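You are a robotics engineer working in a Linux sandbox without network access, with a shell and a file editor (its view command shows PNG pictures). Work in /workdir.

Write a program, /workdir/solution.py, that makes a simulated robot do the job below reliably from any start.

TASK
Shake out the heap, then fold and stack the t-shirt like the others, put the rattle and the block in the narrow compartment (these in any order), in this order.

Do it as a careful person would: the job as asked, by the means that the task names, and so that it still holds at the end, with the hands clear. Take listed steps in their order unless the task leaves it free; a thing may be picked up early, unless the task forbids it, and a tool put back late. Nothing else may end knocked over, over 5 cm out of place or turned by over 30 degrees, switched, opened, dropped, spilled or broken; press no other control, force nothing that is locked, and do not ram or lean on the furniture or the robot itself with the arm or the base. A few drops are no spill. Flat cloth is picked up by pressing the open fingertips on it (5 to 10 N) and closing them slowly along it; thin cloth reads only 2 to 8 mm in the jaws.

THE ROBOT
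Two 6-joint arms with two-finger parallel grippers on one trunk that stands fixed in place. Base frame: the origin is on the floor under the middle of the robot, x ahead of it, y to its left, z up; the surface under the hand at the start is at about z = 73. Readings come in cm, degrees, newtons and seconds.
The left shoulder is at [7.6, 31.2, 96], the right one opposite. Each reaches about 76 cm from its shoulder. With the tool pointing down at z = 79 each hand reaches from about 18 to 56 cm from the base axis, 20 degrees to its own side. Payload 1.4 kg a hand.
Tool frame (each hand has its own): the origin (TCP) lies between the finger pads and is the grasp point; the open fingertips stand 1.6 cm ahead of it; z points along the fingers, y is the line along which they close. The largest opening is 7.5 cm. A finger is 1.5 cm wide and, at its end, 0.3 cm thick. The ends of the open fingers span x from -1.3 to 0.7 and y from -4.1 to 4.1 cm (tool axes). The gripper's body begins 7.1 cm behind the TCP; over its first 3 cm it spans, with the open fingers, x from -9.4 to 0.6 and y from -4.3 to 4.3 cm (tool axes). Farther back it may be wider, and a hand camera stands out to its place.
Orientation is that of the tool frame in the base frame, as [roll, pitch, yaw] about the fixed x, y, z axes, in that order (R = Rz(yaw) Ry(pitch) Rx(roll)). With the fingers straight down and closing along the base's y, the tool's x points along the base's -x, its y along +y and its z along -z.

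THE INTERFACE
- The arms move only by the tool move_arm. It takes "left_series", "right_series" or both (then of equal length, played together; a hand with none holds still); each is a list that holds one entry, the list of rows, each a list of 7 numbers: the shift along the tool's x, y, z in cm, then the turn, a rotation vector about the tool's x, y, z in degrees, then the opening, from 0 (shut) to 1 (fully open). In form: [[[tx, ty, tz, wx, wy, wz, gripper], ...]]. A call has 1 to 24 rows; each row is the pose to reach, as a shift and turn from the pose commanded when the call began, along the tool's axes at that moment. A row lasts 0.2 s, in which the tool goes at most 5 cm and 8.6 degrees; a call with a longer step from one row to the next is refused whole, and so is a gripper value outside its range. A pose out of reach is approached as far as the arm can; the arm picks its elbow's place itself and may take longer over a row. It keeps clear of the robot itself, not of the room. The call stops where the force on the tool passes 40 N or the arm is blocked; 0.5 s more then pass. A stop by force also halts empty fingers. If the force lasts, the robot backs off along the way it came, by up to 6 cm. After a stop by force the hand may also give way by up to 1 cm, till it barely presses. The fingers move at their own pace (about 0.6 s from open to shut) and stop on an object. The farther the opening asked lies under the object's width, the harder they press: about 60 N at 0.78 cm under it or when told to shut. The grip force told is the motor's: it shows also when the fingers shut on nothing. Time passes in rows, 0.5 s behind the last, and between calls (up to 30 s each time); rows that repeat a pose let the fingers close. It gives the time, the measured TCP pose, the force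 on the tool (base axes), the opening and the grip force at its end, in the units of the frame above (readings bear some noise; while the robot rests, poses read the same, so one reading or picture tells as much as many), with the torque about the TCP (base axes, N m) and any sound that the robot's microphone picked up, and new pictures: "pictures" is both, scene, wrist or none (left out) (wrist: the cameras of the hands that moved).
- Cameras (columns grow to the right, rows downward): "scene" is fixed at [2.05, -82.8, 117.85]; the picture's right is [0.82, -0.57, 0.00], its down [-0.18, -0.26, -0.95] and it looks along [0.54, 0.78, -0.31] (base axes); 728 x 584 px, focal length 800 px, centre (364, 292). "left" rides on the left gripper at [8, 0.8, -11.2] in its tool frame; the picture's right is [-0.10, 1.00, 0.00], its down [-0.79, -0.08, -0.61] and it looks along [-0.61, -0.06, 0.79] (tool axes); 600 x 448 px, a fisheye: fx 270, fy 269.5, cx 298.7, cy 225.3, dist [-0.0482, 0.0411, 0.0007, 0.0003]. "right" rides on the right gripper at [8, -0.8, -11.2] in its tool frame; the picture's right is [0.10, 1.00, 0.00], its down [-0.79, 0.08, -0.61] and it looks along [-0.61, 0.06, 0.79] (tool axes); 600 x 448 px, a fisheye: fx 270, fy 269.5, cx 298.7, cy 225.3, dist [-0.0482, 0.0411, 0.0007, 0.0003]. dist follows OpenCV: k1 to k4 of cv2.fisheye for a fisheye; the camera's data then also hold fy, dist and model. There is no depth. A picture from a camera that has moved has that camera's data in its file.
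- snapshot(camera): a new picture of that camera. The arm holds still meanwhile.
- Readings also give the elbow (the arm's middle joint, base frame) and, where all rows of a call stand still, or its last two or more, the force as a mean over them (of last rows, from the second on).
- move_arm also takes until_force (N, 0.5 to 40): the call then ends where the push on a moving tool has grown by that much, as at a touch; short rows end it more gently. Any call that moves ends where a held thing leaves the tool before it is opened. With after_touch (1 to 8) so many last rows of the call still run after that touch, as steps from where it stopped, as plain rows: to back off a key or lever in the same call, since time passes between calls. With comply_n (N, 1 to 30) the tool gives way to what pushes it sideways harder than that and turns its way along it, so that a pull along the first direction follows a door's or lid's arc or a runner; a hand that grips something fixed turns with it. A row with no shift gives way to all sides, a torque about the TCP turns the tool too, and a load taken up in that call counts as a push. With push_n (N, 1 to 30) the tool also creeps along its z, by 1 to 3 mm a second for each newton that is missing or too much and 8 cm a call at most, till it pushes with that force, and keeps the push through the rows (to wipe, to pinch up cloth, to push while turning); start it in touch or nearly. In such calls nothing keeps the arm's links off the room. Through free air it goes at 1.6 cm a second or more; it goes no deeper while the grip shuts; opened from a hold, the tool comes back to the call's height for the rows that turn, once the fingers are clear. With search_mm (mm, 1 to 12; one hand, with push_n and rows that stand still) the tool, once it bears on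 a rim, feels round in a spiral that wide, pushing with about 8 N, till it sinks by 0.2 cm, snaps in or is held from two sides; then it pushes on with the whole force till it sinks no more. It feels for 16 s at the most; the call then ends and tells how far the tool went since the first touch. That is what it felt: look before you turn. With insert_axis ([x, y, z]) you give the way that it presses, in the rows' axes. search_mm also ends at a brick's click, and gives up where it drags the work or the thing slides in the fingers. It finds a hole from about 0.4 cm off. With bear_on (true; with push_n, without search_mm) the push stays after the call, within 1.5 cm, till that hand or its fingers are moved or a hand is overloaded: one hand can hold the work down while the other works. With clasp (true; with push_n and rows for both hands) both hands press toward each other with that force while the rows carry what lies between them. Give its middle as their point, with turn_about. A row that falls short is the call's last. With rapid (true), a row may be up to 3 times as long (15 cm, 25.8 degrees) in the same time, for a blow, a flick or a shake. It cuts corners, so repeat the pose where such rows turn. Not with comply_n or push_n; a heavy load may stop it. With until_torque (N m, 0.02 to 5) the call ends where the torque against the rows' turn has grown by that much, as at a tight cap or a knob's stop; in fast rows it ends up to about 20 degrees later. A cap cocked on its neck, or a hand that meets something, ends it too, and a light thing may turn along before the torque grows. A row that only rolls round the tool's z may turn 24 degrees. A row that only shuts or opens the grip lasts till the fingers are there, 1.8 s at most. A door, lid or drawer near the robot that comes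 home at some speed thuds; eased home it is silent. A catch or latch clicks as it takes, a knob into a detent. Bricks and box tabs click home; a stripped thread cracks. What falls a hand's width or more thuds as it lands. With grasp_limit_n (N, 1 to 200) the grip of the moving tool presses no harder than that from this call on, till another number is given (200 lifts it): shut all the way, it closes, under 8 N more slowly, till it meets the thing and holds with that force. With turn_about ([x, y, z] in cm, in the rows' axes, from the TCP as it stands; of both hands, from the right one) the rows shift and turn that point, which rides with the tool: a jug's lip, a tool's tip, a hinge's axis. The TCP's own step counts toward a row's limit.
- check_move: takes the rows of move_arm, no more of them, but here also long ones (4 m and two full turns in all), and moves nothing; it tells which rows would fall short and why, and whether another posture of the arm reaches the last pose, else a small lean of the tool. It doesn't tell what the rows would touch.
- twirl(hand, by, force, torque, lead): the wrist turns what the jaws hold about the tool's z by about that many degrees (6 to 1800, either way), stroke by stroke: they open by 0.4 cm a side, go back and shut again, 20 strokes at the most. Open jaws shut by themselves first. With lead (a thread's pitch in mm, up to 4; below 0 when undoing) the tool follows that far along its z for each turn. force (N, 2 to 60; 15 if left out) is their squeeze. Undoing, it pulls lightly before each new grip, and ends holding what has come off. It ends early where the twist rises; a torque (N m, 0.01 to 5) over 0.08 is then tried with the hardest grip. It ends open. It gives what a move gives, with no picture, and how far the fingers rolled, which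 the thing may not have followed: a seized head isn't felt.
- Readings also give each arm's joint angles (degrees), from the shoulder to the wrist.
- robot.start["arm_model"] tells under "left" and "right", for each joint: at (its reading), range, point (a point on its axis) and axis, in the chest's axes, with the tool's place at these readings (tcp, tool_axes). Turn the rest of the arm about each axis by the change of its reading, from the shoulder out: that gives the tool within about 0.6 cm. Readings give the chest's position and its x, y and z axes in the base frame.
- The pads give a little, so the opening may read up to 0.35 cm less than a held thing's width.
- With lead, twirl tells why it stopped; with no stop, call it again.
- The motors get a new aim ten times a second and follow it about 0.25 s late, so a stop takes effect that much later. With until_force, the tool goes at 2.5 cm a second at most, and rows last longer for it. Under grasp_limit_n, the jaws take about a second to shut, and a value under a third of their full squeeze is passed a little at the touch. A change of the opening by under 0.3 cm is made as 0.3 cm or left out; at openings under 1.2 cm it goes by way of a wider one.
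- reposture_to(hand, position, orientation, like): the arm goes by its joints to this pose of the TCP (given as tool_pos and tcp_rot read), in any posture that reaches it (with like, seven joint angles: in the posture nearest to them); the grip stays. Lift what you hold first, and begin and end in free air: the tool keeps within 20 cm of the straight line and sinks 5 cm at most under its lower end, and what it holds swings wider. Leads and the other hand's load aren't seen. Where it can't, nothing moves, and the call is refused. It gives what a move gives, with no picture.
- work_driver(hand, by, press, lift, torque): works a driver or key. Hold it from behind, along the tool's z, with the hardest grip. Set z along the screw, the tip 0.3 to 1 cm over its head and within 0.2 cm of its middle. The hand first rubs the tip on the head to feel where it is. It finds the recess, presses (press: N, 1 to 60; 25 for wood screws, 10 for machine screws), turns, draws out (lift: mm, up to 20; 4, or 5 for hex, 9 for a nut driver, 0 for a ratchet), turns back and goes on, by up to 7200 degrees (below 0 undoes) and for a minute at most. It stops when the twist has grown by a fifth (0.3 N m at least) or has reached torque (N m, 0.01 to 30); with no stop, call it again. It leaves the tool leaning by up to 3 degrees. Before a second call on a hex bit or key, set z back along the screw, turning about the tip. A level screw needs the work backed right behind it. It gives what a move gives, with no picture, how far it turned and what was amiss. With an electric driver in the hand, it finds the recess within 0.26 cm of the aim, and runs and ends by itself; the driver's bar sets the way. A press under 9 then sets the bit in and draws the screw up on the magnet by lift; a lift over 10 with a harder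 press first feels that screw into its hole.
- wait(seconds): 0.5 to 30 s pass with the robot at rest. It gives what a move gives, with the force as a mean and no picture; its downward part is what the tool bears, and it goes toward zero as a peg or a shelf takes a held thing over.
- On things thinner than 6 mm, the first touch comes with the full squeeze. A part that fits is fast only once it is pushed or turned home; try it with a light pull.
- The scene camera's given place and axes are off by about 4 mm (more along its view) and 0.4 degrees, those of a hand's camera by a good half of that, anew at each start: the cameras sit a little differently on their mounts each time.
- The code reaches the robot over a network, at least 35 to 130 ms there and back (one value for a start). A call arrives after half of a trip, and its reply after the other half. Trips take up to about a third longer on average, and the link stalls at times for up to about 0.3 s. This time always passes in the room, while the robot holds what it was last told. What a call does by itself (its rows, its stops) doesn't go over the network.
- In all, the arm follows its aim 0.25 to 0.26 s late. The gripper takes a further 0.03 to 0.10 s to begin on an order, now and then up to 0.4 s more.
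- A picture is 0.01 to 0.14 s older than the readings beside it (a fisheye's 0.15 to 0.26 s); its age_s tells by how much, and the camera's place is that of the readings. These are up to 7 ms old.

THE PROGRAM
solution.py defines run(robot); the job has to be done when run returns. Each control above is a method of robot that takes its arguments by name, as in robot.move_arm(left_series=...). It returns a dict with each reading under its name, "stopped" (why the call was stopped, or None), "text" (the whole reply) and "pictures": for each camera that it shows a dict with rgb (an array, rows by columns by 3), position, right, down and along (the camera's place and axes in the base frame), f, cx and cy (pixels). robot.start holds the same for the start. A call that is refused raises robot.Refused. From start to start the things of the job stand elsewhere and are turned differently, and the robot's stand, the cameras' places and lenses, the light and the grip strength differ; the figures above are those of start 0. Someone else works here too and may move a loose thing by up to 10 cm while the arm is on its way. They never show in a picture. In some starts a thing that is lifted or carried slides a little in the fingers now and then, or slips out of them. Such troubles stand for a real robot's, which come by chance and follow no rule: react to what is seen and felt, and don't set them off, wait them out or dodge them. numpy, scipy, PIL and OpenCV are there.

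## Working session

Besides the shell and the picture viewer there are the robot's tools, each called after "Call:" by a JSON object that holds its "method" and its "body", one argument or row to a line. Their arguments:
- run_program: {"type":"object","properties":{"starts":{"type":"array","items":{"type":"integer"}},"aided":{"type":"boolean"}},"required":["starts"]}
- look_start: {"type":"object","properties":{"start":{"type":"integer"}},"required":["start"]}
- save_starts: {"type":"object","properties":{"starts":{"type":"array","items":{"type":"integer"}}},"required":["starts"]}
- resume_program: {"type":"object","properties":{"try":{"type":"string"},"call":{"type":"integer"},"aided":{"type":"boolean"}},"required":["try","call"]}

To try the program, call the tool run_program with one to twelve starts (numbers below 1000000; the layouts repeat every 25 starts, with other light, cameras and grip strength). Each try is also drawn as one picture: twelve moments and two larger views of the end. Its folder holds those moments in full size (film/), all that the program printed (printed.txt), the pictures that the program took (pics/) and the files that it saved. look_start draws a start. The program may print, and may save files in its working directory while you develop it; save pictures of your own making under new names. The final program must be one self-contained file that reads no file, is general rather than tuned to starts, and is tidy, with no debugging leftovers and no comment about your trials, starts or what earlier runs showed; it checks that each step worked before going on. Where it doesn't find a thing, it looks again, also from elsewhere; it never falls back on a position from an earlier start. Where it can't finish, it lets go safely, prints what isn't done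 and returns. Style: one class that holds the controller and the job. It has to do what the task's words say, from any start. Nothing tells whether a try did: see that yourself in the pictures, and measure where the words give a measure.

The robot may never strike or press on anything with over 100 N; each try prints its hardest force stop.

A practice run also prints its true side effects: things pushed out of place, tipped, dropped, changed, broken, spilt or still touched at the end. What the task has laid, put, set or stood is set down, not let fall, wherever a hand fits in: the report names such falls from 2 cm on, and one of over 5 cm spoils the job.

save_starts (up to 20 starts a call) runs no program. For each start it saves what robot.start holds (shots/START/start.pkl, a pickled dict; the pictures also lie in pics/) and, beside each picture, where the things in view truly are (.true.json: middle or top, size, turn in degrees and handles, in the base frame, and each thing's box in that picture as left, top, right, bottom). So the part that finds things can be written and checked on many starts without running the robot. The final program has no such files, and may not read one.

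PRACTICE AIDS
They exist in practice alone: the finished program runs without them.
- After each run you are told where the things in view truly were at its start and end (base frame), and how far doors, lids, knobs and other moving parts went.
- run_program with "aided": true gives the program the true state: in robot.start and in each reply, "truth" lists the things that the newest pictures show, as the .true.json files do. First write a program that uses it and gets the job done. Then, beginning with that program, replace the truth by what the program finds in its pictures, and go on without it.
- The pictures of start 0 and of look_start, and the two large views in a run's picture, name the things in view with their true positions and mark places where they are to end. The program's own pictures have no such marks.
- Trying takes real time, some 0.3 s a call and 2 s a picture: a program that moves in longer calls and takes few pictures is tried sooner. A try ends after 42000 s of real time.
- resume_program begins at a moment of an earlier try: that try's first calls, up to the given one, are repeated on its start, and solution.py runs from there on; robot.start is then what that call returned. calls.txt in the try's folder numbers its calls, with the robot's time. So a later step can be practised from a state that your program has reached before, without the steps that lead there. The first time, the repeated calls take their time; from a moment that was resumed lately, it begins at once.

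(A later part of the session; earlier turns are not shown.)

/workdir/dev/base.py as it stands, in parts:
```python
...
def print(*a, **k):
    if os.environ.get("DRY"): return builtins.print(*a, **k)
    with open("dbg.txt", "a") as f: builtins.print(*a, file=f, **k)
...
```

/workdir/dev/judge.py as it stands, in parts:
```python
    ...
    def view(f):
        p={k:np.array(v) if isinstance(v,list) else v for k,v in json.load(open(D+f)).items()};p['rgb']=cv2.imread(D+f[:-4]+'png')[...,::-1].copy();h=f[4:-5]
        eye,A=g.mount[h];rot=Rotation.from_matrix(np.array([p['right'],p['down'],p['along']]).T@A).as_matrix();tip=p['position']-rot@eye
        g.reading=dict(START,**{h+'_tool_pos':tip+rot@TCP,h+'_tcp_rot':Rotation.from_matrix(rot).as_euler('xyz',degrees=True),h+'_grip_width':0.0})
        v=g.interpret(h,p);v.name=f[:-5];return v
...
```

View /tmp/v.png

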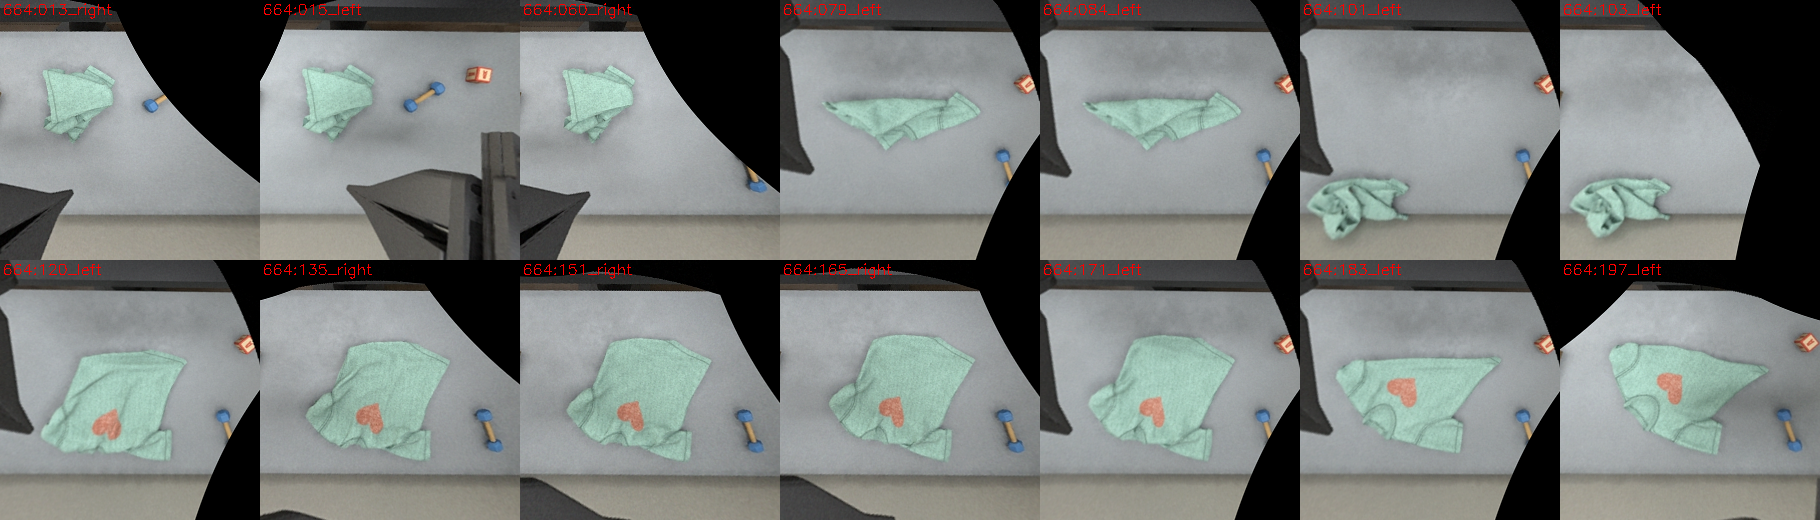

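```bash
cd /workdir; md5sum solution.py dev/final_057.py; ls runs | tail -15; cat dev/pj.sh; ls runs/058_start665; tail -30 runs/058_start665/printed.txt
```

```text
52f9d869a2dc21dda680aa558dd994c1  solution.py
52f9d869a2dc21dda680aa558dd994c1  dev/final_057.py
057_start657
057_start658
057_start659
058_start660
058_start661
058_start662
058_start663
058_start664
058_start665
058_start666
058_start667
058_start668
058_start669
058_start670
058_start671
run=$1; shift; rm -f /tmp/j_*
for s in "$@"; do (sed "s#/tmp/v.png#/tmp/j_$s.png#" lg.py > /tmp/lg_$s.py; sed "s#^from lg import \*#exec(open('/tmp/lg_$s.py').read())#" judge.py > /tmp/judge_$s.py; python /tmp/judge_$s.py $run $s > /tmp/j_$s.txt 2>&1) & done; wait; cat /tmp/j_*.txt | cut -c1-200
python -c "
import cv2,numpy as np,glob
I=[cv2.imread(f) for f in sorted(glob.glob('/tmp/j_*.png'))];w=max(i.shape[1] for i in I)
cv2.imwrite('/tmp/v.png',np.vstack([np.pad(i,((0,0),(0,w-i.shape[1]),(0,0))) for i in I]))"
calls.txt
film
film.png
pics
printed.txt
solution.py
Trouble in take stock: the heap or the tray was not found.
```

View /workdir/runs/058_start665/film.png

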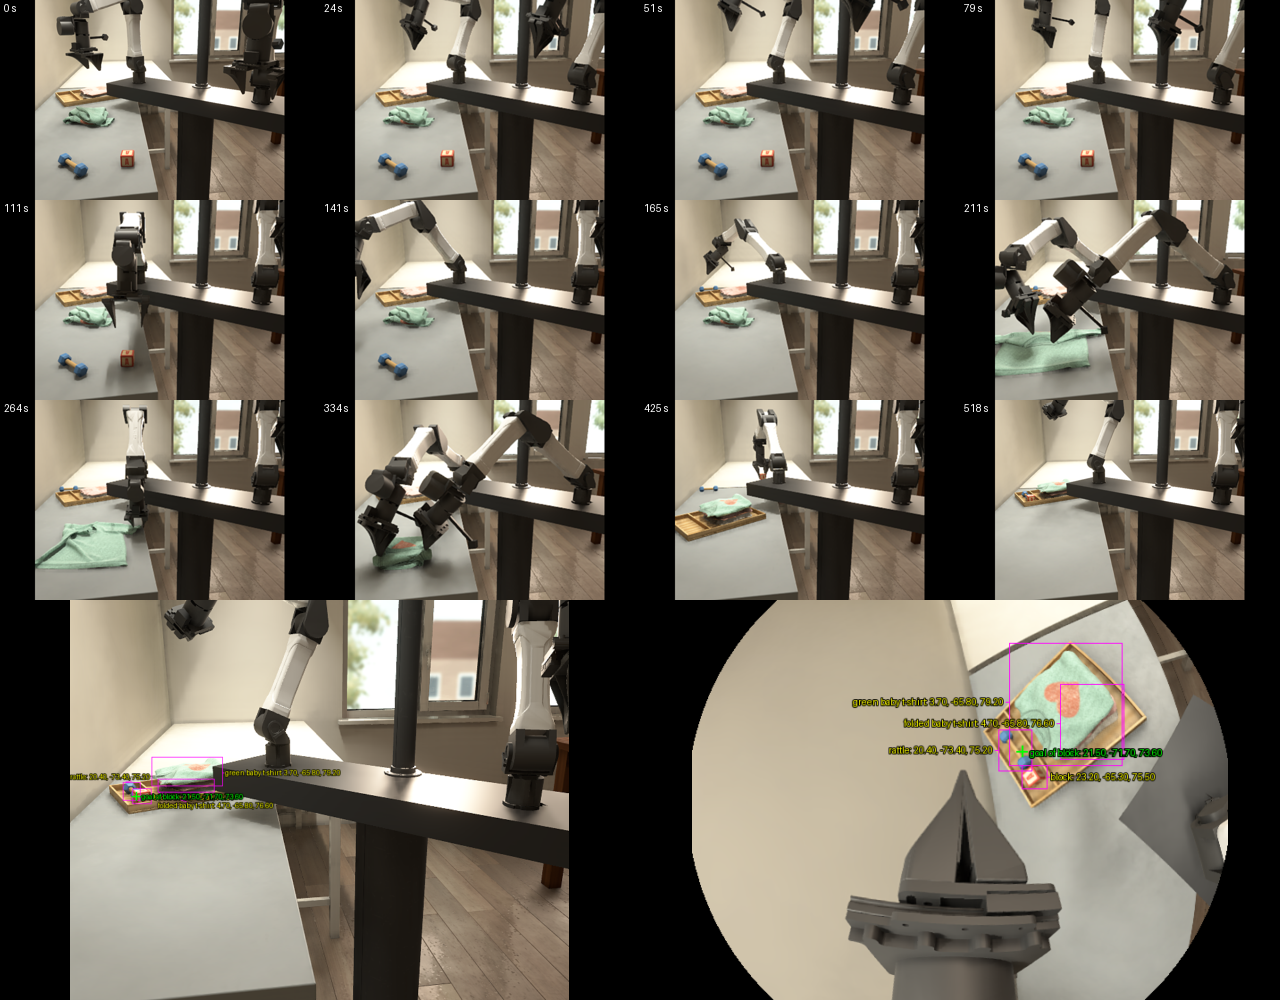

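```bash
cd /workdir/dev; cat judge.py; ls ../runs/058_start665/pics | head -40; ls ../runs/058_start665/pics | tail -12
```

```text
"""judge.py RUN [starts]: measure the final tray from a run's own pictures (no log needed)"""
from lg import *
import json
run=sys.argv[1];S=sys.argv[2].split(',') if len(sys.argv)>2 else sorted((p.split('start')[1] for p in glob.glob(f'/workdir/runs/{run}_start*')),key=int)
START=Log('034','160').E[0]['r'];ims=[]
for s in S:
    D=f'/workdir/runs/{run}_start{s}/pics/';g=GiftPacker(SimpleNamespace(start=START,Refused=KeyError))
    F=sorted(f for f in os.listdir(D) if f.endswith('.json') and 'scene' not in f and not f.startswith('000'))
    def view(f):
        p={k:np.array(v) if isinstance(v,list) else v for k,v in json.load(open(D+f)).items()};p['rgb']=cv2.imread(D+f[:-4]+'png')[...,::-1].copy();h=f[4:-5]
        eye,A=g.mount[h];rot=Rotation.from_matrix(np.array([p['right'],p['down'],p['along']]).T@A).as_matrix();tip=p['position']-rot@eye
        g.reading=dict(START,**{h+'_tool_pos':tip+rot@TCP,h+'_tcp_rot':Rotation.from_matrix(rot).as_euler('xyz',degrees=True),h+'_grip_width':0.0})
        v=g.interpret(h,p);v.name=f[:-5];return v
    G=[]
    for f in F:
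        p=np.array(json.load(open(D+f))['position']);h=f[4:-5];last=next((x for x in G[::-1] if x[0]==h),None)
        if last and np.linalg.norm(last[1]-p)<.3 and int(f[:3])-int(last[2][-1][:3])==1: last[2].append(f)
        else: G.append((h,p,[f]))
    best=lambda x:min(map(view,x[2]),key=lambda v:v.glare)
    n=0;V=[]
    while n<len(G)-1 and G[n][0]=='left' and G[n+1][0]=='right' and n<18: n+=2
    V=[best(x) for x in G[:n]];heap=g.calibrate(V)['heap'];g.table=g.see_table(V,heap);V+=[best(x) for x in G[n:n+3]];g.calibrate(V);g.table=g.see_table(V,heap)
    home=g.see_tray([V[n]]) or g.see_tray(V);g.tray=home;p0=g.see_pile(V[n]);off=within(home,p0[0]);da=azimuth(p0[1])-azimuth(home[1])
    R=[x for x in G if x[0]=='right'];row=[];txt=[]
    def measure(v):
        t=g.see_tray([v]);t=t[0],t[1]*np.sign(t[1]@home[1]);fr=(spot(t,*off),toward(azimuth(t[1])+da))
        b=outside(GRID,*fr,PILE_SIZE);m=grown(b<0,morph(g.from_above(v,79.0,v.cloth)[0]&(b<8),cv2.MORPH_OPEN,1));c=GRID[filled(m.shape,outlines(m)[:1])];x,y=within(fr,c)
        ys=np.arange(y.min()+1,y.max()-1,.5);xs=np.arange(x.min()+1,x.max()-1,.5)
        P=[[-x[abs(y-k)<.3].min() for k in ys],[x[abs(y-k)<.3].max() for k in ys],[-y[abs(x-k)<.3].min() for k in xs]]
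        eye,ax=g.camera(v);W=310;u=(np.arange(W)-W/2)*42/W;c0=(spot(fr,0,4),fr[1])
        im=cv2.remap(v.picture['rgb'],to_pixels(v.picture,(spot(c0,u[None],-u[:,None],79)-eye)@ax.T),None,cv2.INTER_CUBIC).astype(float);im=np.clip(im*140/max(30,np.median(im)),0,255).astype(np.uint8)
        cv2.polylines(im,[np.int32([(W/2+a*W/42,W/2-b*W/42) for a,b in zip(*within(c0,corners(*fr,PILE_SIZE)))])],True,(255,255,0),1);cv2.putText(im,f'{s}:{v.name[:3]}',(2,14),0,.5,(255,0,0),1)
        return im,f"size {np.ptp(x):.1f}x{np.ptp(y):.1f} edges {np.array([-x.min()-9,x.max()-9,-y.min()-9.95,y.max()-9.95])} out {max(max(p)-np.median(p) for p in P):.1f} slant {np.degrees(np.arctan2(length(eye-fr[0]),eye[2]-79)):.0f}"
    end=best(R[-1]);near=next(v for v in map(best,R[-2::-1]) if g.camera(v)[0][2]>100)
    for v in (near,end):
        try: im,t=measure(v);ims.append(im);txt.append(t)
        except Exception as e: ims.append(np.zeros((310,310,3),np.uint8));txt.append(repr(e)[:40])
    print(s,' | '.join(txt),flush=True)
grid(ims,6)
000_left.json
000_left.png
000_right.json
000_right.png
000_scene.json
000_scene.png
002_left.json
002_left.png
002_right.json
002_right.png
003_left.json
003_left.png
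003_right.json
003_right.png
004_left.json
004_left.png
004_right.json
004_right.png
007_left.json
007_left.png
007_right.json
007_right.png
008_left.json
008_left.png
008_right.json
008_right.png
010_left.json
010_left.png
010_right.json
010_right.png
011_left.json
011_left.png
011_right.json
011_right.png
013_left.json
013_left.png
013_right.json
013_right.png
016_left.json
016_left.png
299_right.json
299_right.png
301_right.json
301_right.png
302_right.json
302_right.png
303_right.json
303_right.png
316_right.json
316_right.png
327_right.json
327_right.png
```

```bash
cd /workdir/dev; python - <<'E'
import os,json,numpy as np
D='/workdir/runs/058_start665/pics/'
F=sorted(f for f in os.listdir(D) if f.endswith('.json') and 'scene' not in f and not f.startswith('000'))
for f in F[:75]:
    print(f[:-5],np.round(json.load(open(D+f))['position']),end=' ; ')
E
sed -n 1,70p ../runs/058_start665/calls.txt | cut -c1-110
```

```text
002_left [ 17.  33. 117.] ; 002_right [ 15. -25. 116.] ; 003_left [ 17.  33. 117.] ; 003_right [ 15. -25. 116.] ; 004_left [ 17.  33. 117.] ; 004_right [ 15. -25. 116.] ; 007_left [ 16.  28. 115.] ; 007_right [ 16. -32. 116.] ; 008_left [ 16.  28. 115.] ; 008_right [ 16. -32. 116.] ; 010_left [ 14.  24. 116.] ; 010_right [ 15. -37. 117.] ; 011_left [ 14.  24. 116.] ; 011_right [ 15. -37. 117.] ; 013_left [ 14.  24. 116.] ; 013_right [ 15. -37. 117.] ; 016_left [ 18.  26. 113.] ; 016_right [ 18. -30. 112.] ; 017_left [ 18.  26. 113.] ; 017_right [ 18. -30. 112.] ; 018_left [ 18.  26. 113.] ; 018_right [ 18. -30. 112.] ; 021_left [ 14.  22. 111.] ; 021_right [ 15. -38. 112.] ; 022_left [ 14.  22. 111.] ; 022_right [ 15. -38. 112.] ; 023_left [ 14.  22. 111.] ; 023_right [ 15. -38. 112.] ; 026_left [ 10.  20. 112.] ; 026_right [ 12. -43. 114.] ; 027_left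 [ 10.  20. 112.] ; 027_right [ 12. -43. 114.] ; 028_left [ 10.  20. 112.] ; 028_right [ 12. -43. 114.] ; 031_left [ 15.  34. 119.] ; 031_right [ 12. -23. 119.] ; 033_left [ 16.  33. 119.] ; 033_right [ 15. -26. 119.] ; 034_left [ 16.  33. 119.] ; 034_right [ 15. -26. 119.] ; 035_left [ 16.  33. 119.] ; 035_right [ 15. -26. 119.] ; 038_left [ 17.  29. 119.] ; 038_right [ 16. -32. 118.] ; 039_left [ 17.  29. 119.] ; 039_right [ 16. -32. 118.] ; 040_left [ 17.  29. 119.] ; 040_right [ 16. -32. 118.] ; 046_left [ 16.  32. 117.] ; 046_right [ 15. -25. 116.] ; 048_left [ 16.  32. 117.] ; 048_right [ 15. -25. 116.] ; 049_left [ 16.  32. 117.] ; 049_right [ 15. -25. 116.] ; 051_left [ 15.  28. 115.] ; 051_right [ 16. -32. 116.] ; 052_left [ 15.  28. 115.] ; 052_right [ 16. -32. 116.] ; 055_left [ 14.  24. 115.] ; 055_right [ 15. -38. 117.] ; 056_left [ 14.  24. 115.] ; 056_right [ 15. -38. 117.] ; 057_left [ 14.  24. 115.] ; 057_right [ 15. -38. 117.] ; 060_left [ 18.  26. 113.] ; 060_right [ 17. -29. 112.] ; 062_left [ 14.  22. 111.] ; 062_right [ 15. -37. 112.] ; 063_left [ 14.  22. 111.] ; 063_right [ 15. -37. 112.] ; 066_left [ 10.  19. 112.] ; 066_right [ 12. -43. 114.] ; 067_left [ 10.  19. 112.] ; 067_right [ 12. -43. 114.] ; 068_left [ 10.  19. 112.] ; 1 1.9 s move_arm
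2 2.7 s move_arm
3 3.9 s move_arm
4 4.9 s move_arm
5 7.1 s move_arm
6 7.9 s move_arm
7 9.0 s move_arm
8 10.8 s move_arm
9 11.6 s move_arm
10 12.7 s move_arm
11 13.8 s move_arm
12 18.5 s move_arm
13 19.3 s move_arm
14 20.4 s move_arm
15 21.6 s move_arm
16 23.6 s move_arm
17 24.4 s move_arm
18 25.5 s move_arm
19 26.6 s move_arm
20 28.8 s move_arm
21 29.6 s move_arm
22 30.7 s move_arm
23 31.8 s move_arm
24 36.9 s move_arm
25 37.7 s move_arm
26 40.0 s move_arm
27 40.8 s move_arm
28 41.9 s move_arm
29 43.0 s move_arm
30 44.8 s move_arm
31 45.6 s move_arm
32 46.7 s move_arm
33 47.8 s move_arm
34 51.2 s move_arm
35 52.0 s move_arm
36 53.0 s move_arm
37 56.0 s move_arm
38 56.7 s move_arm
39 57.8 s move_arm
40 58.9 s move_arm
41 60.9 s move_arm
42 61.6 s move_arm
43 62.7 s move_arm
44 64.5 s move_arm
45 65.3 s move_arm
46 66.4 s move_arm
47 67.5 s move_arm
48 72.0 s move_arm
49 72.8 s move_arm
50 74.8 s move_arm
51 75.6 s move_arm
52 76.7 s move_arm
53 78.7 s move_arm
54 79.5 s move_arm
55 80.6 s move_arm
56 81.7 s move_arm
57 89.1 s move_arm
58 89.8 s move_arm
59 90.8 s move_arm
60 91.7 s move_arm
61 95.9 s move_arm
62 96.6 s move_arm
63 97.6 s move_arm
64 98.5 s move_arm
65 103.4 s move_arm
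66 104.2 s move_arm
67 111.0 s move_arm
68 111.7 s move_arm
69 113.2 s move_arm
70 114.0 s move_arm
```

```bash
cd /workdir/dev; python - <<'E'
s=open('judge.py').read()
s=s.replace("    def view(f):","    if open(D+'../printed.txt').read().count('Trouble in take stock') and s=='665': F=[f for f in F if int(f[:3])>=46]\n    def view(f):",1)
open('judge.py','w').write(s)
E
bash pj.sh 058 663 665 667 669
```

```text
663 size 18.5x20.0 edges [ 0.3  0.3 -0.4  0.6] out 1.0 slant 13 | size 18.6x20.0 edges [ 0.3  0.3 -0.5  0.5] out 0.9 slant 13
665 size 19.6x20.6 edges [0.1 1.5 0.3 0.4] out 0.6 slant 40 | size 18.6x20.4 edges [-0.4  1.  -0.   0.6] out 0.6 slant 25
667 size 20.3x21.1 edges [1.3 1.  0.7 0.5] out 1.6 slant 4 | size 20.1x20.9 edges [1.3 0.8 0.6 0.4] out 1.5 slant 4
669 size 19.4x19.5 edges [ 0.7  0.8 -0.6  0.3] out 1.6 slant 13 | size 19.8x20.5 edges [ 0.9  0.9 -0.5  1.1] out 1.5 slant 7
```

View /tmp/v.png

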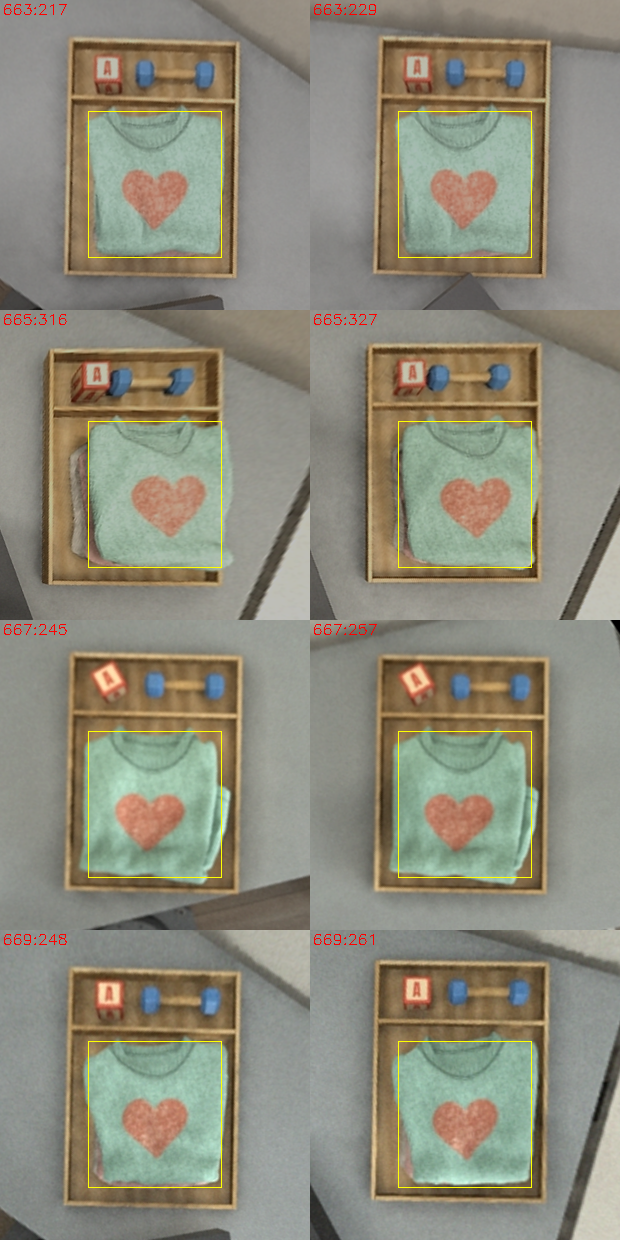

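Call:
{"method": "run_program", "body": {
  "starts": [672,673,674,675,676,677,678,679,680,681,682,683]
}}

```text
start 672: the program ran to its end; ended at 410 s after 214 calls; force stops 0; side effects: none; picture: runs/059_start672/film.png
truly, at the start (base frame, cm): green baby t-shirt middle [47.1, -4.9, 75.3], its own corners (two of the hem, then the upper outer ends) [[38.0, -4.9, 73.2], [43.6, -12.1, 74.5], [50.6, -14.7, 74.1], [45.9, 5.8, 73.1]], the middle of its top edge [56.8, -10.5, 74.5], 24% lying open; rattle middle [40.8, 39.3, 74.6], turned -101.0 degrees; narrow compartment top [65.1, -43.4, 73.6], turned -87.0 degrees; block middle [38.9, 22.0, 74.9], turned -47.0 degrees; folded baby t-shirt middle [47.4, -44.8, 76.6], turned -86.0 degrees; folded baby t-shirt middle [48.0, -44.1, 74.6], turned -88.0 degrees; wooden gift tray middle [52.3, -44.1, 74.3], turned -87.0 degrees
truly, at the end (base frame, cm): green baby t-shirt middle [46.8, -44.2, 79.0], its own corners (two of the hem, then the upper outer ends) [[53.9, -44.0, 78.7], [53.5, -45.3, 78.7], [51.0, -40.1, 79.3], [51.6, -46.1, 79.3]], the middle of its top edge [56.2, -44.4, 77.8], 28% lying open; rattle middle [65.3, -47.5, 75.2], turned 93.0 degrees; narrow compartment top [64.9, -43.3, 73.6], turned -88.0 degrees; block middle [65.0, -37.2, 75.5], turned -87.0 degrees
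truly, parts that move: light switch rocker turns from -7 (shut) to 7 (open) degrees: -7 at the start, -7 to -7 on the way, -7 at the end

start 673: the program ran to its end; ended at 406 s after 220 calls; force stops 0; side effects: none; picture: runs/059_start673/film.png
truly, at the start (base frame, cm): green baby t-shirt middle [47.5, 10.5, 75.3], its own corners (two of the hem, then the upper outer ends) [[39.7, 5.8, 73.2], [48.2, 2.5, 74.5], [55.6, 3.9, 74.1], [41.0, 19.1, 73.1]], the middle of its top edge [58.8, 10.7, 74.5], 24% lying open; rattle middle [48.3, 32.0, 74.6], turned 156.0 degrees; narrow compartment top [65.2, -33.3, 73.6], turned -106.0 degrees; block middle [33.2, 46.7, 74.9], turned -21.0 degrees; folded baby t-shirt middle [48.1, -28.8, 76.6], turned -105.0 degrees; folded baby t-shirt middle [48.5, -28.5, 74.6], turned -107.0 degrees; wooden gift tray middle [52.9, -29.8, 74.3], turned -106.0 degrees
truly, at the end (base frame, cm): green baby t-shirt middle [48.0, -28.1, 79.0], its own corners (two of the hem, then the upper outer ends) [[54.7, -29.5, 78.5], [52.5, -31.7, 78.5], [55.0, -26.7, 79.4], [48.8, -30.6, 78.1]], the middle of its top edge [57.6, -29.0, 77.4], 28% lying open; rattle middle [63.6, -36.7, 75.2], turned -104.0 degrees; narrow compartment top [64.6, -32.5, 73.6], turned -104.0 degrees; block middle [65.5, -26.0, 75.5], turned 136.0 degrees; folded baby t-shirt middle [47.3, -28.5, 76.6], turned -103.0 degrees; folded baby t-shirt middle [47.7, -28.1, 74.6], turned -106.0 degrees; wooden gift tray middle [52.1, -29.3, 74.3], turned -104.0 degrees
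truly, parts that move: light switch rocker turns from -7 (shut) to 7 (open) degrees: -7 at the start, -7 to -7 on the way, -7 at the end

start 674: the program ran to its end; ended at 745 s after 444 calls; force stops 0; side effects: none; picture: runs/059_start674/film.png
truly, at the start (base frame, cm): green baby t-shirt middle [36.6, 13.3, 75.3], its own corners (two of the hem, then the upper outer ends) [[27.5, 12.5, 73.2], [33.7, 5.8, 74.5], [40.9, 3.9, 74.1], [34.4, 23.9, 73.1]], the middle of its top edge [46.8, 8.6, 74.5], 24% lying open; rattle middle [57.3, 55.4, 74.6], turned 93.0 degrees; narrow compartment top [53.1, -25.8, 73.6], turned -110.0 degrees; block middle [26.6, 52.6, 74.9], turned 27.0 degrees; folded baby t-shirt middle [36.3, -20.0, 76.6], turned -109.0 degrees; folded baby t-shirt middle [36.6, -19.7, 74.6], turned -112.0 degrees; wooden gift tray middle [41.0, -21.3, 74.3], turned -110.0 degrees
truly, at the end (base frame, cm): green baby t-shirt middle [35.2, -20.6, 79.1], its own corners (two of the hem, then the upper outer ends) [[46.6, -21.9, 79.3], [37.8, -25.4, 78.5], [41.8, -22.9, 78.7], [37.4, -18.3, 78.2]], the middle of its top edge [43.2, -24.0, 78.7], 28% lying open; rattle middle [32.0, -4.0, 74.6], turned -9.0 degrees; narrow compartment top [53.0, -26.4, 73.6], turned -110.0 degrees; block middle [54.8, -20.9, 75.5], turned -80.0 degrees; folded baby t-shirt middle [36.2, -20.7, 76.6], turned -110.0 degrees; folded baby t-shirt middle [36.5, -20.4, 74.6], turned -112.0 degrees; wooden gift tray middle [40.9, -21.9, 74.3], turned -110.0 degrees
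truly, parts that move: light switch rocker turns from -7 (shut) to 7 (open) degrees: -7 at the start, -7 to -7 on the way, -7 at the end
Trouble in pack toys: a move was stopped: stopped in row 4 (right hand): the held thing left the tool; the commanded pose is now the measured one.
Trouble in pack toys: the rattle could not be picked up.
Trouble in pack toys: the rattle could not be picked up.
Trouble in pack toys: the rattle could not be picked up.
Trouble in pack toys: the rattle could not be picked up.
Trouble in pack toys: the rattle could not be picked up.
Not done: putting the toys in the compartment (the rattle could not be picked up).

start 675: the program ran to its end; ended at 251 s after 157 calls; force stops 0; side effects: none; picture: runs/059_start675/film.png
truly, at the start (base frame, cm): green baby t-shirt middle [44.4, 3.1, 75.3], its own corners (two of the hem, then the upper outer ends) [[35.4, 2.1, 73.2], [41.7, -4.5, 74.5], [49.0, -6.2, 74.1], [41.9, 13.6, 73.1]], the middle of its top edge [54.7, -1.3, 74.5], 24% lying open; rattle middle [42.5, 17.4, 74.6], turned -37.0 degrees; narrow compartment top [62.3, -28.6, 73.6], turned -84.0 degrees; block middle [57.9, 27.3, 74.9], turned 166.0 degrees; folded baby t-shirt middle [44.7, -30.8, 76.6], turned -83.0 degrees; folded baby t-shirt middle [45.2, -29.9, 74.6], turned -86.0 degrees; wooden gift tray middle [49.5, -29.9, 74.3], turned -84.0 degrees
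truly, at the end (base frame, cm): green baby t-shirt middle [55.8, 29.2, 75.1], its own corners (two of the hem, then the upper outer ends) [[66.3, 31.5, 73.2], [47.7, 36.1, 73.2], [46.5, 29.7, 73.1], [48.6, 34.5, 75.0]], the middle of its top edge [65.6, 27.2, 74.0], 20% lying open; rattle middle [62.0, -31.5, 75.2], turned -84.0 degrees; narrow compartment top [62.3, -28.6, 73.6], turned -84.0 degrees; block middle [60.0, -22.3, 75.5], turned 95.0 degrees; folded baby t-shirt middle [44.7, -30.8, 76.6], turned -83.0 degrees
truly, parts that move: light switch rocker turns from -7 (shut) to 7 (open) degrees: -7 at the start, -7 to -7 on the way, -7 at the end
Trouble in spread: a sleeve slipped out of the fingers.
Trouble in spread: the shirt is out of reach.
Trouble in spread: the shirt is out of reach.
Trouble in spread: the shirt is out of reach.
Not done: folding and stacking the shirt neatly (the shirt is out of reach).

start 676: the program ran to its end; ended at 444 s after 237 calls; force stops 0; side effects: none; picture: runs/059_start676/film.png
truly, at the start (base frame, cm): green baby t-shirt middle [53.4, -0.4, 75.3], its own corners (two of the hem, then the upper outer ends) [[45.0, -3.9, 73.2], [52.9, -8.5, 74.5], [60.4, -8.2, 74.1], [48.2, 9.0, 73.1]], the middle of its top edge [64.5, -1.9, 74.5], 24% lying open; rattle middle [51.9, 24.1, 74.6], turned 118.0 degrees; narrow compartment top [67.8, -37.7, 73.6], turned -106.0 degrees; block middle [43.0, 34.8, 74.9], turned -144.0 degrees; folded baby t-shirt middle [50.7, -33.2, 76.6], turned -105.0 degrees; folded baby t-shirt middle [51.0, -32.8, 74.6], turned -108.0 degrees; wooden gift tray middle [55.4, -34.1, 74.3], turned -106.0 degrees
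truly, at the end (base frame, cm): green baby t-shirt middle [48.4, -31.3, 79.1], its own corners (two of the hem, then the upper outer ends) [[53.1, -31.7, 78.5], [51.6, -33.4, 78.5], [53.8, -30.8, 78.7], [50.3, -25.4, 78.7]], the middle of its top edge [58.7, -33.3, 77.8], 29% lying open; rattle middle [66.7, -41.0, 75.2], turned -105.0 degrees; narrow compartment top [67.3, -37.0, 73.6], turned -105.0 degrees; block middle [69.5, -30.9, 75.5], turned 135.0 degrees; folded baby t-shirt middle [50.0, -32.7, 76.6], turned -104.0 degrees; folded baby t-shirt middle [50.4, -32.3, 74.6], turned -107.0 degrees; wooden gift tray middle [54.8, -33.6, 74.3], turned -105.0 degrees
truly, parts that move: light switch rocker turns from -7 (shut) to 7 (open) degrees: -7 at the start, -7 to -7 on the way, -7 at the end

start 677: the program ran to its end; ended at 493 s after 252 calls; force stops 0; side effects: none; picture: runs/059_start677/film.png
truly, at the start (base frame, cm): green baby t-shirt middle [39.7, -12.9, 75.3], its own corners (two of the hem, then the upper outer ends) [[30.6, -12.1, 73.2], [35.5, -19.8, 74.5], [42.3, -23.0, 74.1], [39.4, -2.2, 73.1]], the middle of its top edge [48.9, -19.4, 74.5], 24% lying open; rattle middle [43.2, 22.1, 74.6], turned -107.0 degrees; narrow compartment top [50.3, -52.3, 73.6], turned -85.0 degrees; block middle [32.3, 22.9, 74.9], turned 173.0 degrees; folded baby t-shirt middle [32.7, -54.1, 76.6], turned -84.0 degrees; folded baby t-shirt middle [33.2, -53.3, 74.6], turned -87.0 degrees
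truly, at the end (base frame, cm): green baby t-shirt middle [31.9, -55.0, 79.2], its own corners (two of the hem, then the upper outer ends) [[36.6, -52.8, 78.3], [37.4, -56.2, 78.6], [36.9, -51.0, 80.0], [35.4, -52.3, 78.6]], the middle of its top edge [41.5, -54.7, 77.8], 26% lying open; rattle middle [50.3, -56.2, 75.2], turned 95.0 degrees; narrow compartment top [50.9, -52.4, 73.6], turned -85.0 degrees; block middle [49.9, -46.3, 75.5], turned 95.0 degrees; folded baby t-shirt middle [33.2, -54.1, 76.6], turned -83.0 degrees
truly, parts that move: light switch rocker turns from -7 (shut) to 7 (open) degrees: -7 at the start, -7 to -7 on the way, -7 at the end

start 678: the program ran to its end; ended at 452 s after 222 calls; force stops 0; side effects: none; picture: runs/059_start678/film.png
truly, at the start (base frame, cm): green baby t-shirt middle [30.7, -10.5, 75.3], its own corners (two of the hem, then the upper outer ends) [[21.6, -10.7, 73.2], [27.3, -17.8, 74.5], [34.4, -20.2, 74.1], [29.3, 0.1, 73.1]], the middle of its top edge [40.6, -15.9, 74.5], 24% lying open; rattle middle [40.9, 24.5, 74.6], turned 109.0 degrees; narrow compartment top [55.1, -43.7, 73.6], turned -85.0 degrees; block middle [29.3, 21.2, 74.9], turned 170.0 degrees; folded baby t-shirt middle [37.4, -45.6, 76.6], turned -84.0 degrees; folded baby t-shirt middle [37.9, -44.8, 74.6], turned -86.0 degrees; wooden gift tray middle [42.2, -44.8, 74.3], turned -85.0 degrees
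truly, at the end (base frame, cm): green baby t-shirt middle [36.1, -44.9, 79.1], its own corners (two of the hem, then the upper outer ends) [[43.5, -42.7, 78.6], [40.3, -46.8, 78.5], [43.2, -45.9, 78.4], [40.3, -43.6, 78.1]], the middle of its top edge [45.9, -44.3, 78.2], 28% lying open; rattle middle [54.4, -46.5, 75.2], turned -85.0 degrees; narrow compartment top [55.2, -43.0, 73.6], turned -86.0 degrees; block middle [52.8, -36.9, 75.5], turned -176.0 degrees; folded baby t-shirt middle [37.5, -44.3, 76.6], turned -84.0 degrees; folded baby t-shirt middle [38.0, -43.9, 74.6], turned -87.0 degrees; wooden gift tray middle [42.3, -43.9, 74.3], turned -86.0 degrees
truly, parts that move: light switch rocker turns from -7 (shut) to 7 (open) degrees: -7 at the start, -7 to -7 on the way, -7 at the end

start 679: the program ran to its end; ended at 378 s after 196 calls; force stops 0; side effects: none; picture: runs/059_start679/film.png
truly, at the start (base frame, cm): green baby t-shirt middle [35.3, -29.8, 75.3], its own corners (two of the hem, then the upper outer ends) [[26.6, -27.1, 73.2], [29.8, -35.7, 74.5], [35.8, -40.2, 74.1], [37.2, -19.2, 73.1]], the middle of its top edge [43.0, -38.0, 74.5], 24% lying open; rattle middle [70.5, -25.7, 74.6], turned -153.0 degrees; narrow compartment top [28.3, -63.4, 73.6], turned -127.0 degrees; block middle [71.0, 4.4, 74.9], turned -92.0 degrees; folded baby t-shirt middle [14.0, -53.0, 76.6], turned -126.0 degrees; folded baby t-shirt middle [14.9, -52.7, 74.6], turned -128.0 degrees; wooden gift tray middle [18.1, -55.7, 74.3], turned -127.0 degrees
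truly, at the end (base frame, cm): green baby t-shirt middle [13.1, -56.6, 79.2], its own corners (two of the hem, then the upper outer ends) [[19.4, -53.1, 78.9], [16.2, -63.1, 78.7], [20.1, -59.3, 79.2], [17.1, -56.7, 78.5]], the middle of its top edge [23.3, -58.6, 78.3], 29% lying open; rattle middle [29.8, -66.1, 75.2], turned 69.0 degrees; narrow compartment top [30.6, -63.1, 73.6], turned -111.0 degrees; block middle [33.1, -56.7, 75.5], turned 160.0 degrees; folded baby t-shirt middle [13.9, -57.1, 76.6], turned -110.0 degrees; folded baby t-shirt middle [14.7, -56.5, 74.6], turned -112.0 degrees; wooden gift tray middle [18.6, -58.5, 74.3], turned -111.0 degrees
truly, parts that move: light switch rocker turns from -7 (shut) to 7 (open) degrees: -7 at the start, -7 to -7 on the way, -7 at the end

start 680: the program ran to its end; ended at 462 s after 262 calls; force stops 0; side effects: none; picture: runs/059_start680/film.png
truly, at the start (base frame, cm): green baby t-shirt middle [48.0, -10.4, 75.3], its own corners (two of the hem, then the upper outer ends) [[39.3, -12.9, 73.2], [46.6, -18.3, 74.5], [54.1, -18.8, 74.1], [43.9, -0.5, 73.1]], the middle of its top edge [58.9, -13.1, 74.5], 24% lying open; rattle middle [55.7, 19.2, 74.6], turned -28.0 degrees; narrow compartment top [65.6, -50.8, 73.6], turned -101.0 degrees; block middle [40.2, 23.2, 74.9], turned 59.0 degrees; folded baby t-shirt middle [48.1, -47.8, 76.6], turned -100.0 degrees; folded baby t-shirt middle [48.6, -47.4, 74.6], turned -102.0 degrees; wooden gift tray middle [53.0, -48.3, 74.3], turned -101.0 degrees
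truly, at the end (base frame, cm): green baby t-shirt middle [48.0, -46.5, 79.0], its own corners (two of the hem, then the upper outer ends) [[55.4, -46.0, 79.3], [54.3, -50.8, 78.5], [54.8, -45.3, 79.0], [48.1, -48.2, 78.1]], the middle of its top edge [57.2, -48.4, 77.9], 27% lying open; rattle middle [64.4, -53.9, 75.2], turned 79.0 degrees; narrow compartment top [65.7, -49.7, 73.6], turned -102.0 degrees; block middle [66.3, -43.5, 75.5], turned 4.0 degrees
truly, parts that move: light switch rocker turns from -7 (shut) to 7 (open) degrees: -7 at the start, -7 to -7 on the way, -7 at the end; door lever turns from 0 (shut) to 40 (open) degrees: -0 at the start, -0 to -0 on the way, -0 at the end
Trouble in pack toys: a move was stopped: stopped in row 4 (left hand): the held thing left the tool; the commanded pose is now the measured one.
Trouble in pack toys: a move was stopped: stopped in row 4 (left hand): the held thing left the tool; the commanded pose is now the measured one.

start 681: the program ran to its end; ended at 441 s after 228 calls; force stops 0; side effects: none; picture: runs/059_start681/film.png
truly, at the start (base frame, cm): green baby t-shirt middle [41.0, -31.5, 75.3], its own corners (two of the hem, then the upper outer ends) [[33.8, -25.9, 73.2], [33.7, -35.0, 74.5], [37.7, -41.3, 74.1], [46.6, -22.3, 73.1]], the middle of its top edge [45.2, -41.9, 74.5], 24% lying open; rattle middle [58.0, 2.8, 74.6], turned -12.0 degrees; narrow compartment top [24.0, -61.8, 73.6], turned -144.0 degrees; block middle [43.2, -11.3, 74.9], turned -13.0 degrees; folded baby t-shirt middle [13.3, -47.6, 76.6], turned -143.0 degrees; folded baby t-shirt middle [13.9, -47.7, 74.6], turned -145.0 degrees; wooden gift tray middle [16.5, -51.3,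 74.3], turned -144.0 degrees
truly, at the end (base frame, cm): green baby t-shirt middle [15.7, -51.4, 79.4], its own corners (two of the hem, then the upper outer ends) [[16.7, -57.4, 78.7], [16.4, -55.8, 79.1], [18.3, -54.9, 79.8], [15.3, -51.2, 79.0]], the middle of its top edge [17.3, -61.3, 76.9], 26% lying open; rattle middle [15.9, -69.3, 75.2], turned -168.0 degrees; narrow compartment top [20.1, -68.3, 73.6], turned -168.0 degrees; block middle [26.2, -67.2, 75.5], turned -78.0 degrees; folded baby t-shirt middle [16.1, -50.9, 76.6], turned -167.0 degrees; folded baby t-shirt middle [16.6, -50.7, 74.6], turned -170.0 degrees; wooden gift tray middle [17.5, -55.7, 74.3], turned -168.0 degrees
truly, parts that move: light switch rocker turns from -7 (shut) to 7 (open) degrees: -7 at the start, -7 to -7 on the way, -7 at the end

start 682: the program ran to its end; ended at 416 s after 231 calls; force stops 0; side effects: none; picture: runs/059_start682/film.png
truly, at the start (base frame, cm): green baby t-shirt middle [41.3, -3.2, 75.3], its own corners (two of the hem, then the upper outer ends) [[32.3, -4.2, 73.2], [38.6, -10.8, 74.5], [45.9, -12.5, 74.1], [38.9, 7.3, 73.1]], the middle of its top edge [51.6, -7.6, 74.4], 24% lying open; rattle middle [31.7, 32.6, 74.6], turned 120.0 degrees; narrow compartment top [61.7, -35.4, 73.6], turned -92.0 degrees; block middle [43.2, 16.3, 74.9], turned -137.0 degrees; folded baby t-shirt middle [44.0, -35.3, 76.6], turned -91.0 degrees; folded baby t-shirt middle [44.6, -34.7, 74.6], turned -93.0 degrees; wooden gift tray middle [48.9, -35.0, 74.3], turned -92.0 degrees
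truly, at the end (base frame, cm): green baby t-shirt middle [43.2, -35.0, 79.0], its own corners (two of the hem, then the upper outer ends) [[50.0, -34.6, 78.5], [47.3, -36.3, 78.5], [49.9, -32.9, 79.2], [42.0, -31.0, 78.6]], the middle of its top edge [53.2, -35.3, 77.8], 28% lying open; rattle middle [60.9, -39.3, 75.2], turned 87.0 degrees; narrow compartment top [61.5, -35.2, 73.6], turned -93.0 degrees; block middle [61.2, -29.4, 75.5], turned -168.0 degrees; folded baby t-shirt middle [43.7, -34.7, 76.6], turned -92.0 degrees
truly, parts that move: light switch rocker turns from -7 (shut) to 7 (open) degrees: -7 at the start, -7 to -7 on the way, -7 at the end; door lever turns from 0 (shut) to 40 (open) degrees: -0 at the start, -0 to -0 on the way, -0 at the end

start 683: the program ran to its end; ended at 456 s after 241 calls; force stops 0; side effects: none; picture: runs/059_start683/film.png
truly, at the start (base frame, cm): green baby t-shirt middle [33.4, -42.1, 75.3], its own corners (two of the hem, then the upper outer ends) [[24.5, -40.2, 73.2], [28.4, -48.4, 74.5], [34.8, -52.4, 74.1], [34.4, -31.4, 73.1]], the middle of its top edge [41.8, -49.6, 74.5], 24% lying open; rattle middle [57.6, -0.3, 74.6], turned 117.0 degrees; narrow compartment top [23.4, -70.6, 73.6], turned -144.0 degrees; block middle [55.5, -15.6, 74.9], turned 109.0 degrees; folded baby t-shirt middle [12.6, -56.5, 76.6], turned -143.0 degrees; folded baby t-shirt middle [13.2, -56.6, 74.6], turned -145.0 degrees; wooden gift tray middle [15.8, -60.2, 74.3], turned -144.0 degrees
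truly, at the end (base frame, cm): green baby t-shirt middle [14.1, -57.6, 79.0], its own corners (two of the hem, then the upper outer ends) [[18.9, -61.6, 78.8], [13.8, -61.8, 78.4], [17.0, -62.1, 78.2], [21.2, -53.7, 78.6]], the middle of its top edge [17.8, -67.3, 75.6], 30% lying open; rattle middle [18.7, -75.2, 75.2], turned -153.0 degrees; narrow compartment top [21.7, -73.7, 73.6], turned -154.0 degrees; block middle [27.6, -71.0, 75.5], turned 26.0 degrees; folded baby t-shirt middle [13.3, -57.5, 76.6], turned -152.0 degrees
truly, parts that move: light switch rocker turns from -7 (shut) to 7 (open) degrees: -7 at the start, -7 to -7 on the way, -7 at the end
```

```bash
cd /workdir; md5sum solution.py dev/final_057.py; cd dev; bash pj.sh 059 672,673 674,676 677,678 679,680 681,682 683
```

```text
52f9d869a2dc21dda680aa558dd994c1  solution.py
52f9d869a2dc21dda680aa558dd994c1  dev/final_057.py
672 size 18.4x19.6 edges [ 0.5 -0.1 -0.6  0.3] out 0.5 slant 3 | size 18.3x18.8 edges [ 0.4 -0.1 -1.3  0.2] out 0.6 slant 19
673 size 18.0x19.4 edges [ 0.9 -0.9 -1.3  0.8] out 0.5 slant 4 | size 18.0x19.5 edges [ 0.9 -0.9 -1.5  1.1] out 0.6 slant 3
674 size 20.0x20.7 edges [0.5 1.5 0.3 0.5] out 1.3 slant 15 | size 20.1x20.7 edges [0.2 1.9 0.2 0.5] out 1.5 slant 5
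676 size 18.3x20.5 edges [ 1.1 -0.8  1.4 -0.7] out 0.7 slant 4 | size 18.0x20.5 edges [ 1.  -1.   1.  -0.4] out 0.5 slant 3
677 size 17.6x19.8 edges [-1.   0.6  0.4 -0.5] out 0.8 slant 3 | size 18.1x19.5 edges [-0.8  0.9  0.5 -0.9] out 1.1 slant 23
678 size 19.9x19.9 edges [ 0.4  1.5  1.  -1. ] out 1.5 slant 4 | size 19.9x20.0 edges [ 0.3  1.6  1.  -0.9] out 1.5 slant 14
679 size 19.3x20.1 edges [0.7 0.7 0.1 0.1] out 1.0 slant 4 | size 19.5x20.3 edges [0.8 0.7 0.3 0.1] out 1.1 slant 6
680 size 18.1x19.4 edges [-0.5  0.6 -0.8  0.4] out 1.4 slant 3 | size 18.2x19.3 edges [-0.6  0.8 -1.   0.4] out 1.3 slant 20
681 size 18.4x18.9 edges [-0.5  1.  -1.5  0.5] out 1.1 slant 4 | size 18.5x18.8 edges [-0.7  1.2 -1.7  0.6] out 1.1 slant 4
682 size 18.2x19.8 edges [-0.8  1.  -0.5  0.4] out 1.2 slant 4 | size 18.0x20.0 edges [-1.   1.  -0.3  0.4] out 1.4 slant 3
683 size 19.5x19.6 edges [ 1.1  0.4 -0.8  0.5] out 0.9 slant 3 | size 19.9x19.8 edges [ 1.5  0.4 -0.5  0.4] out 1.1 slant 5
```

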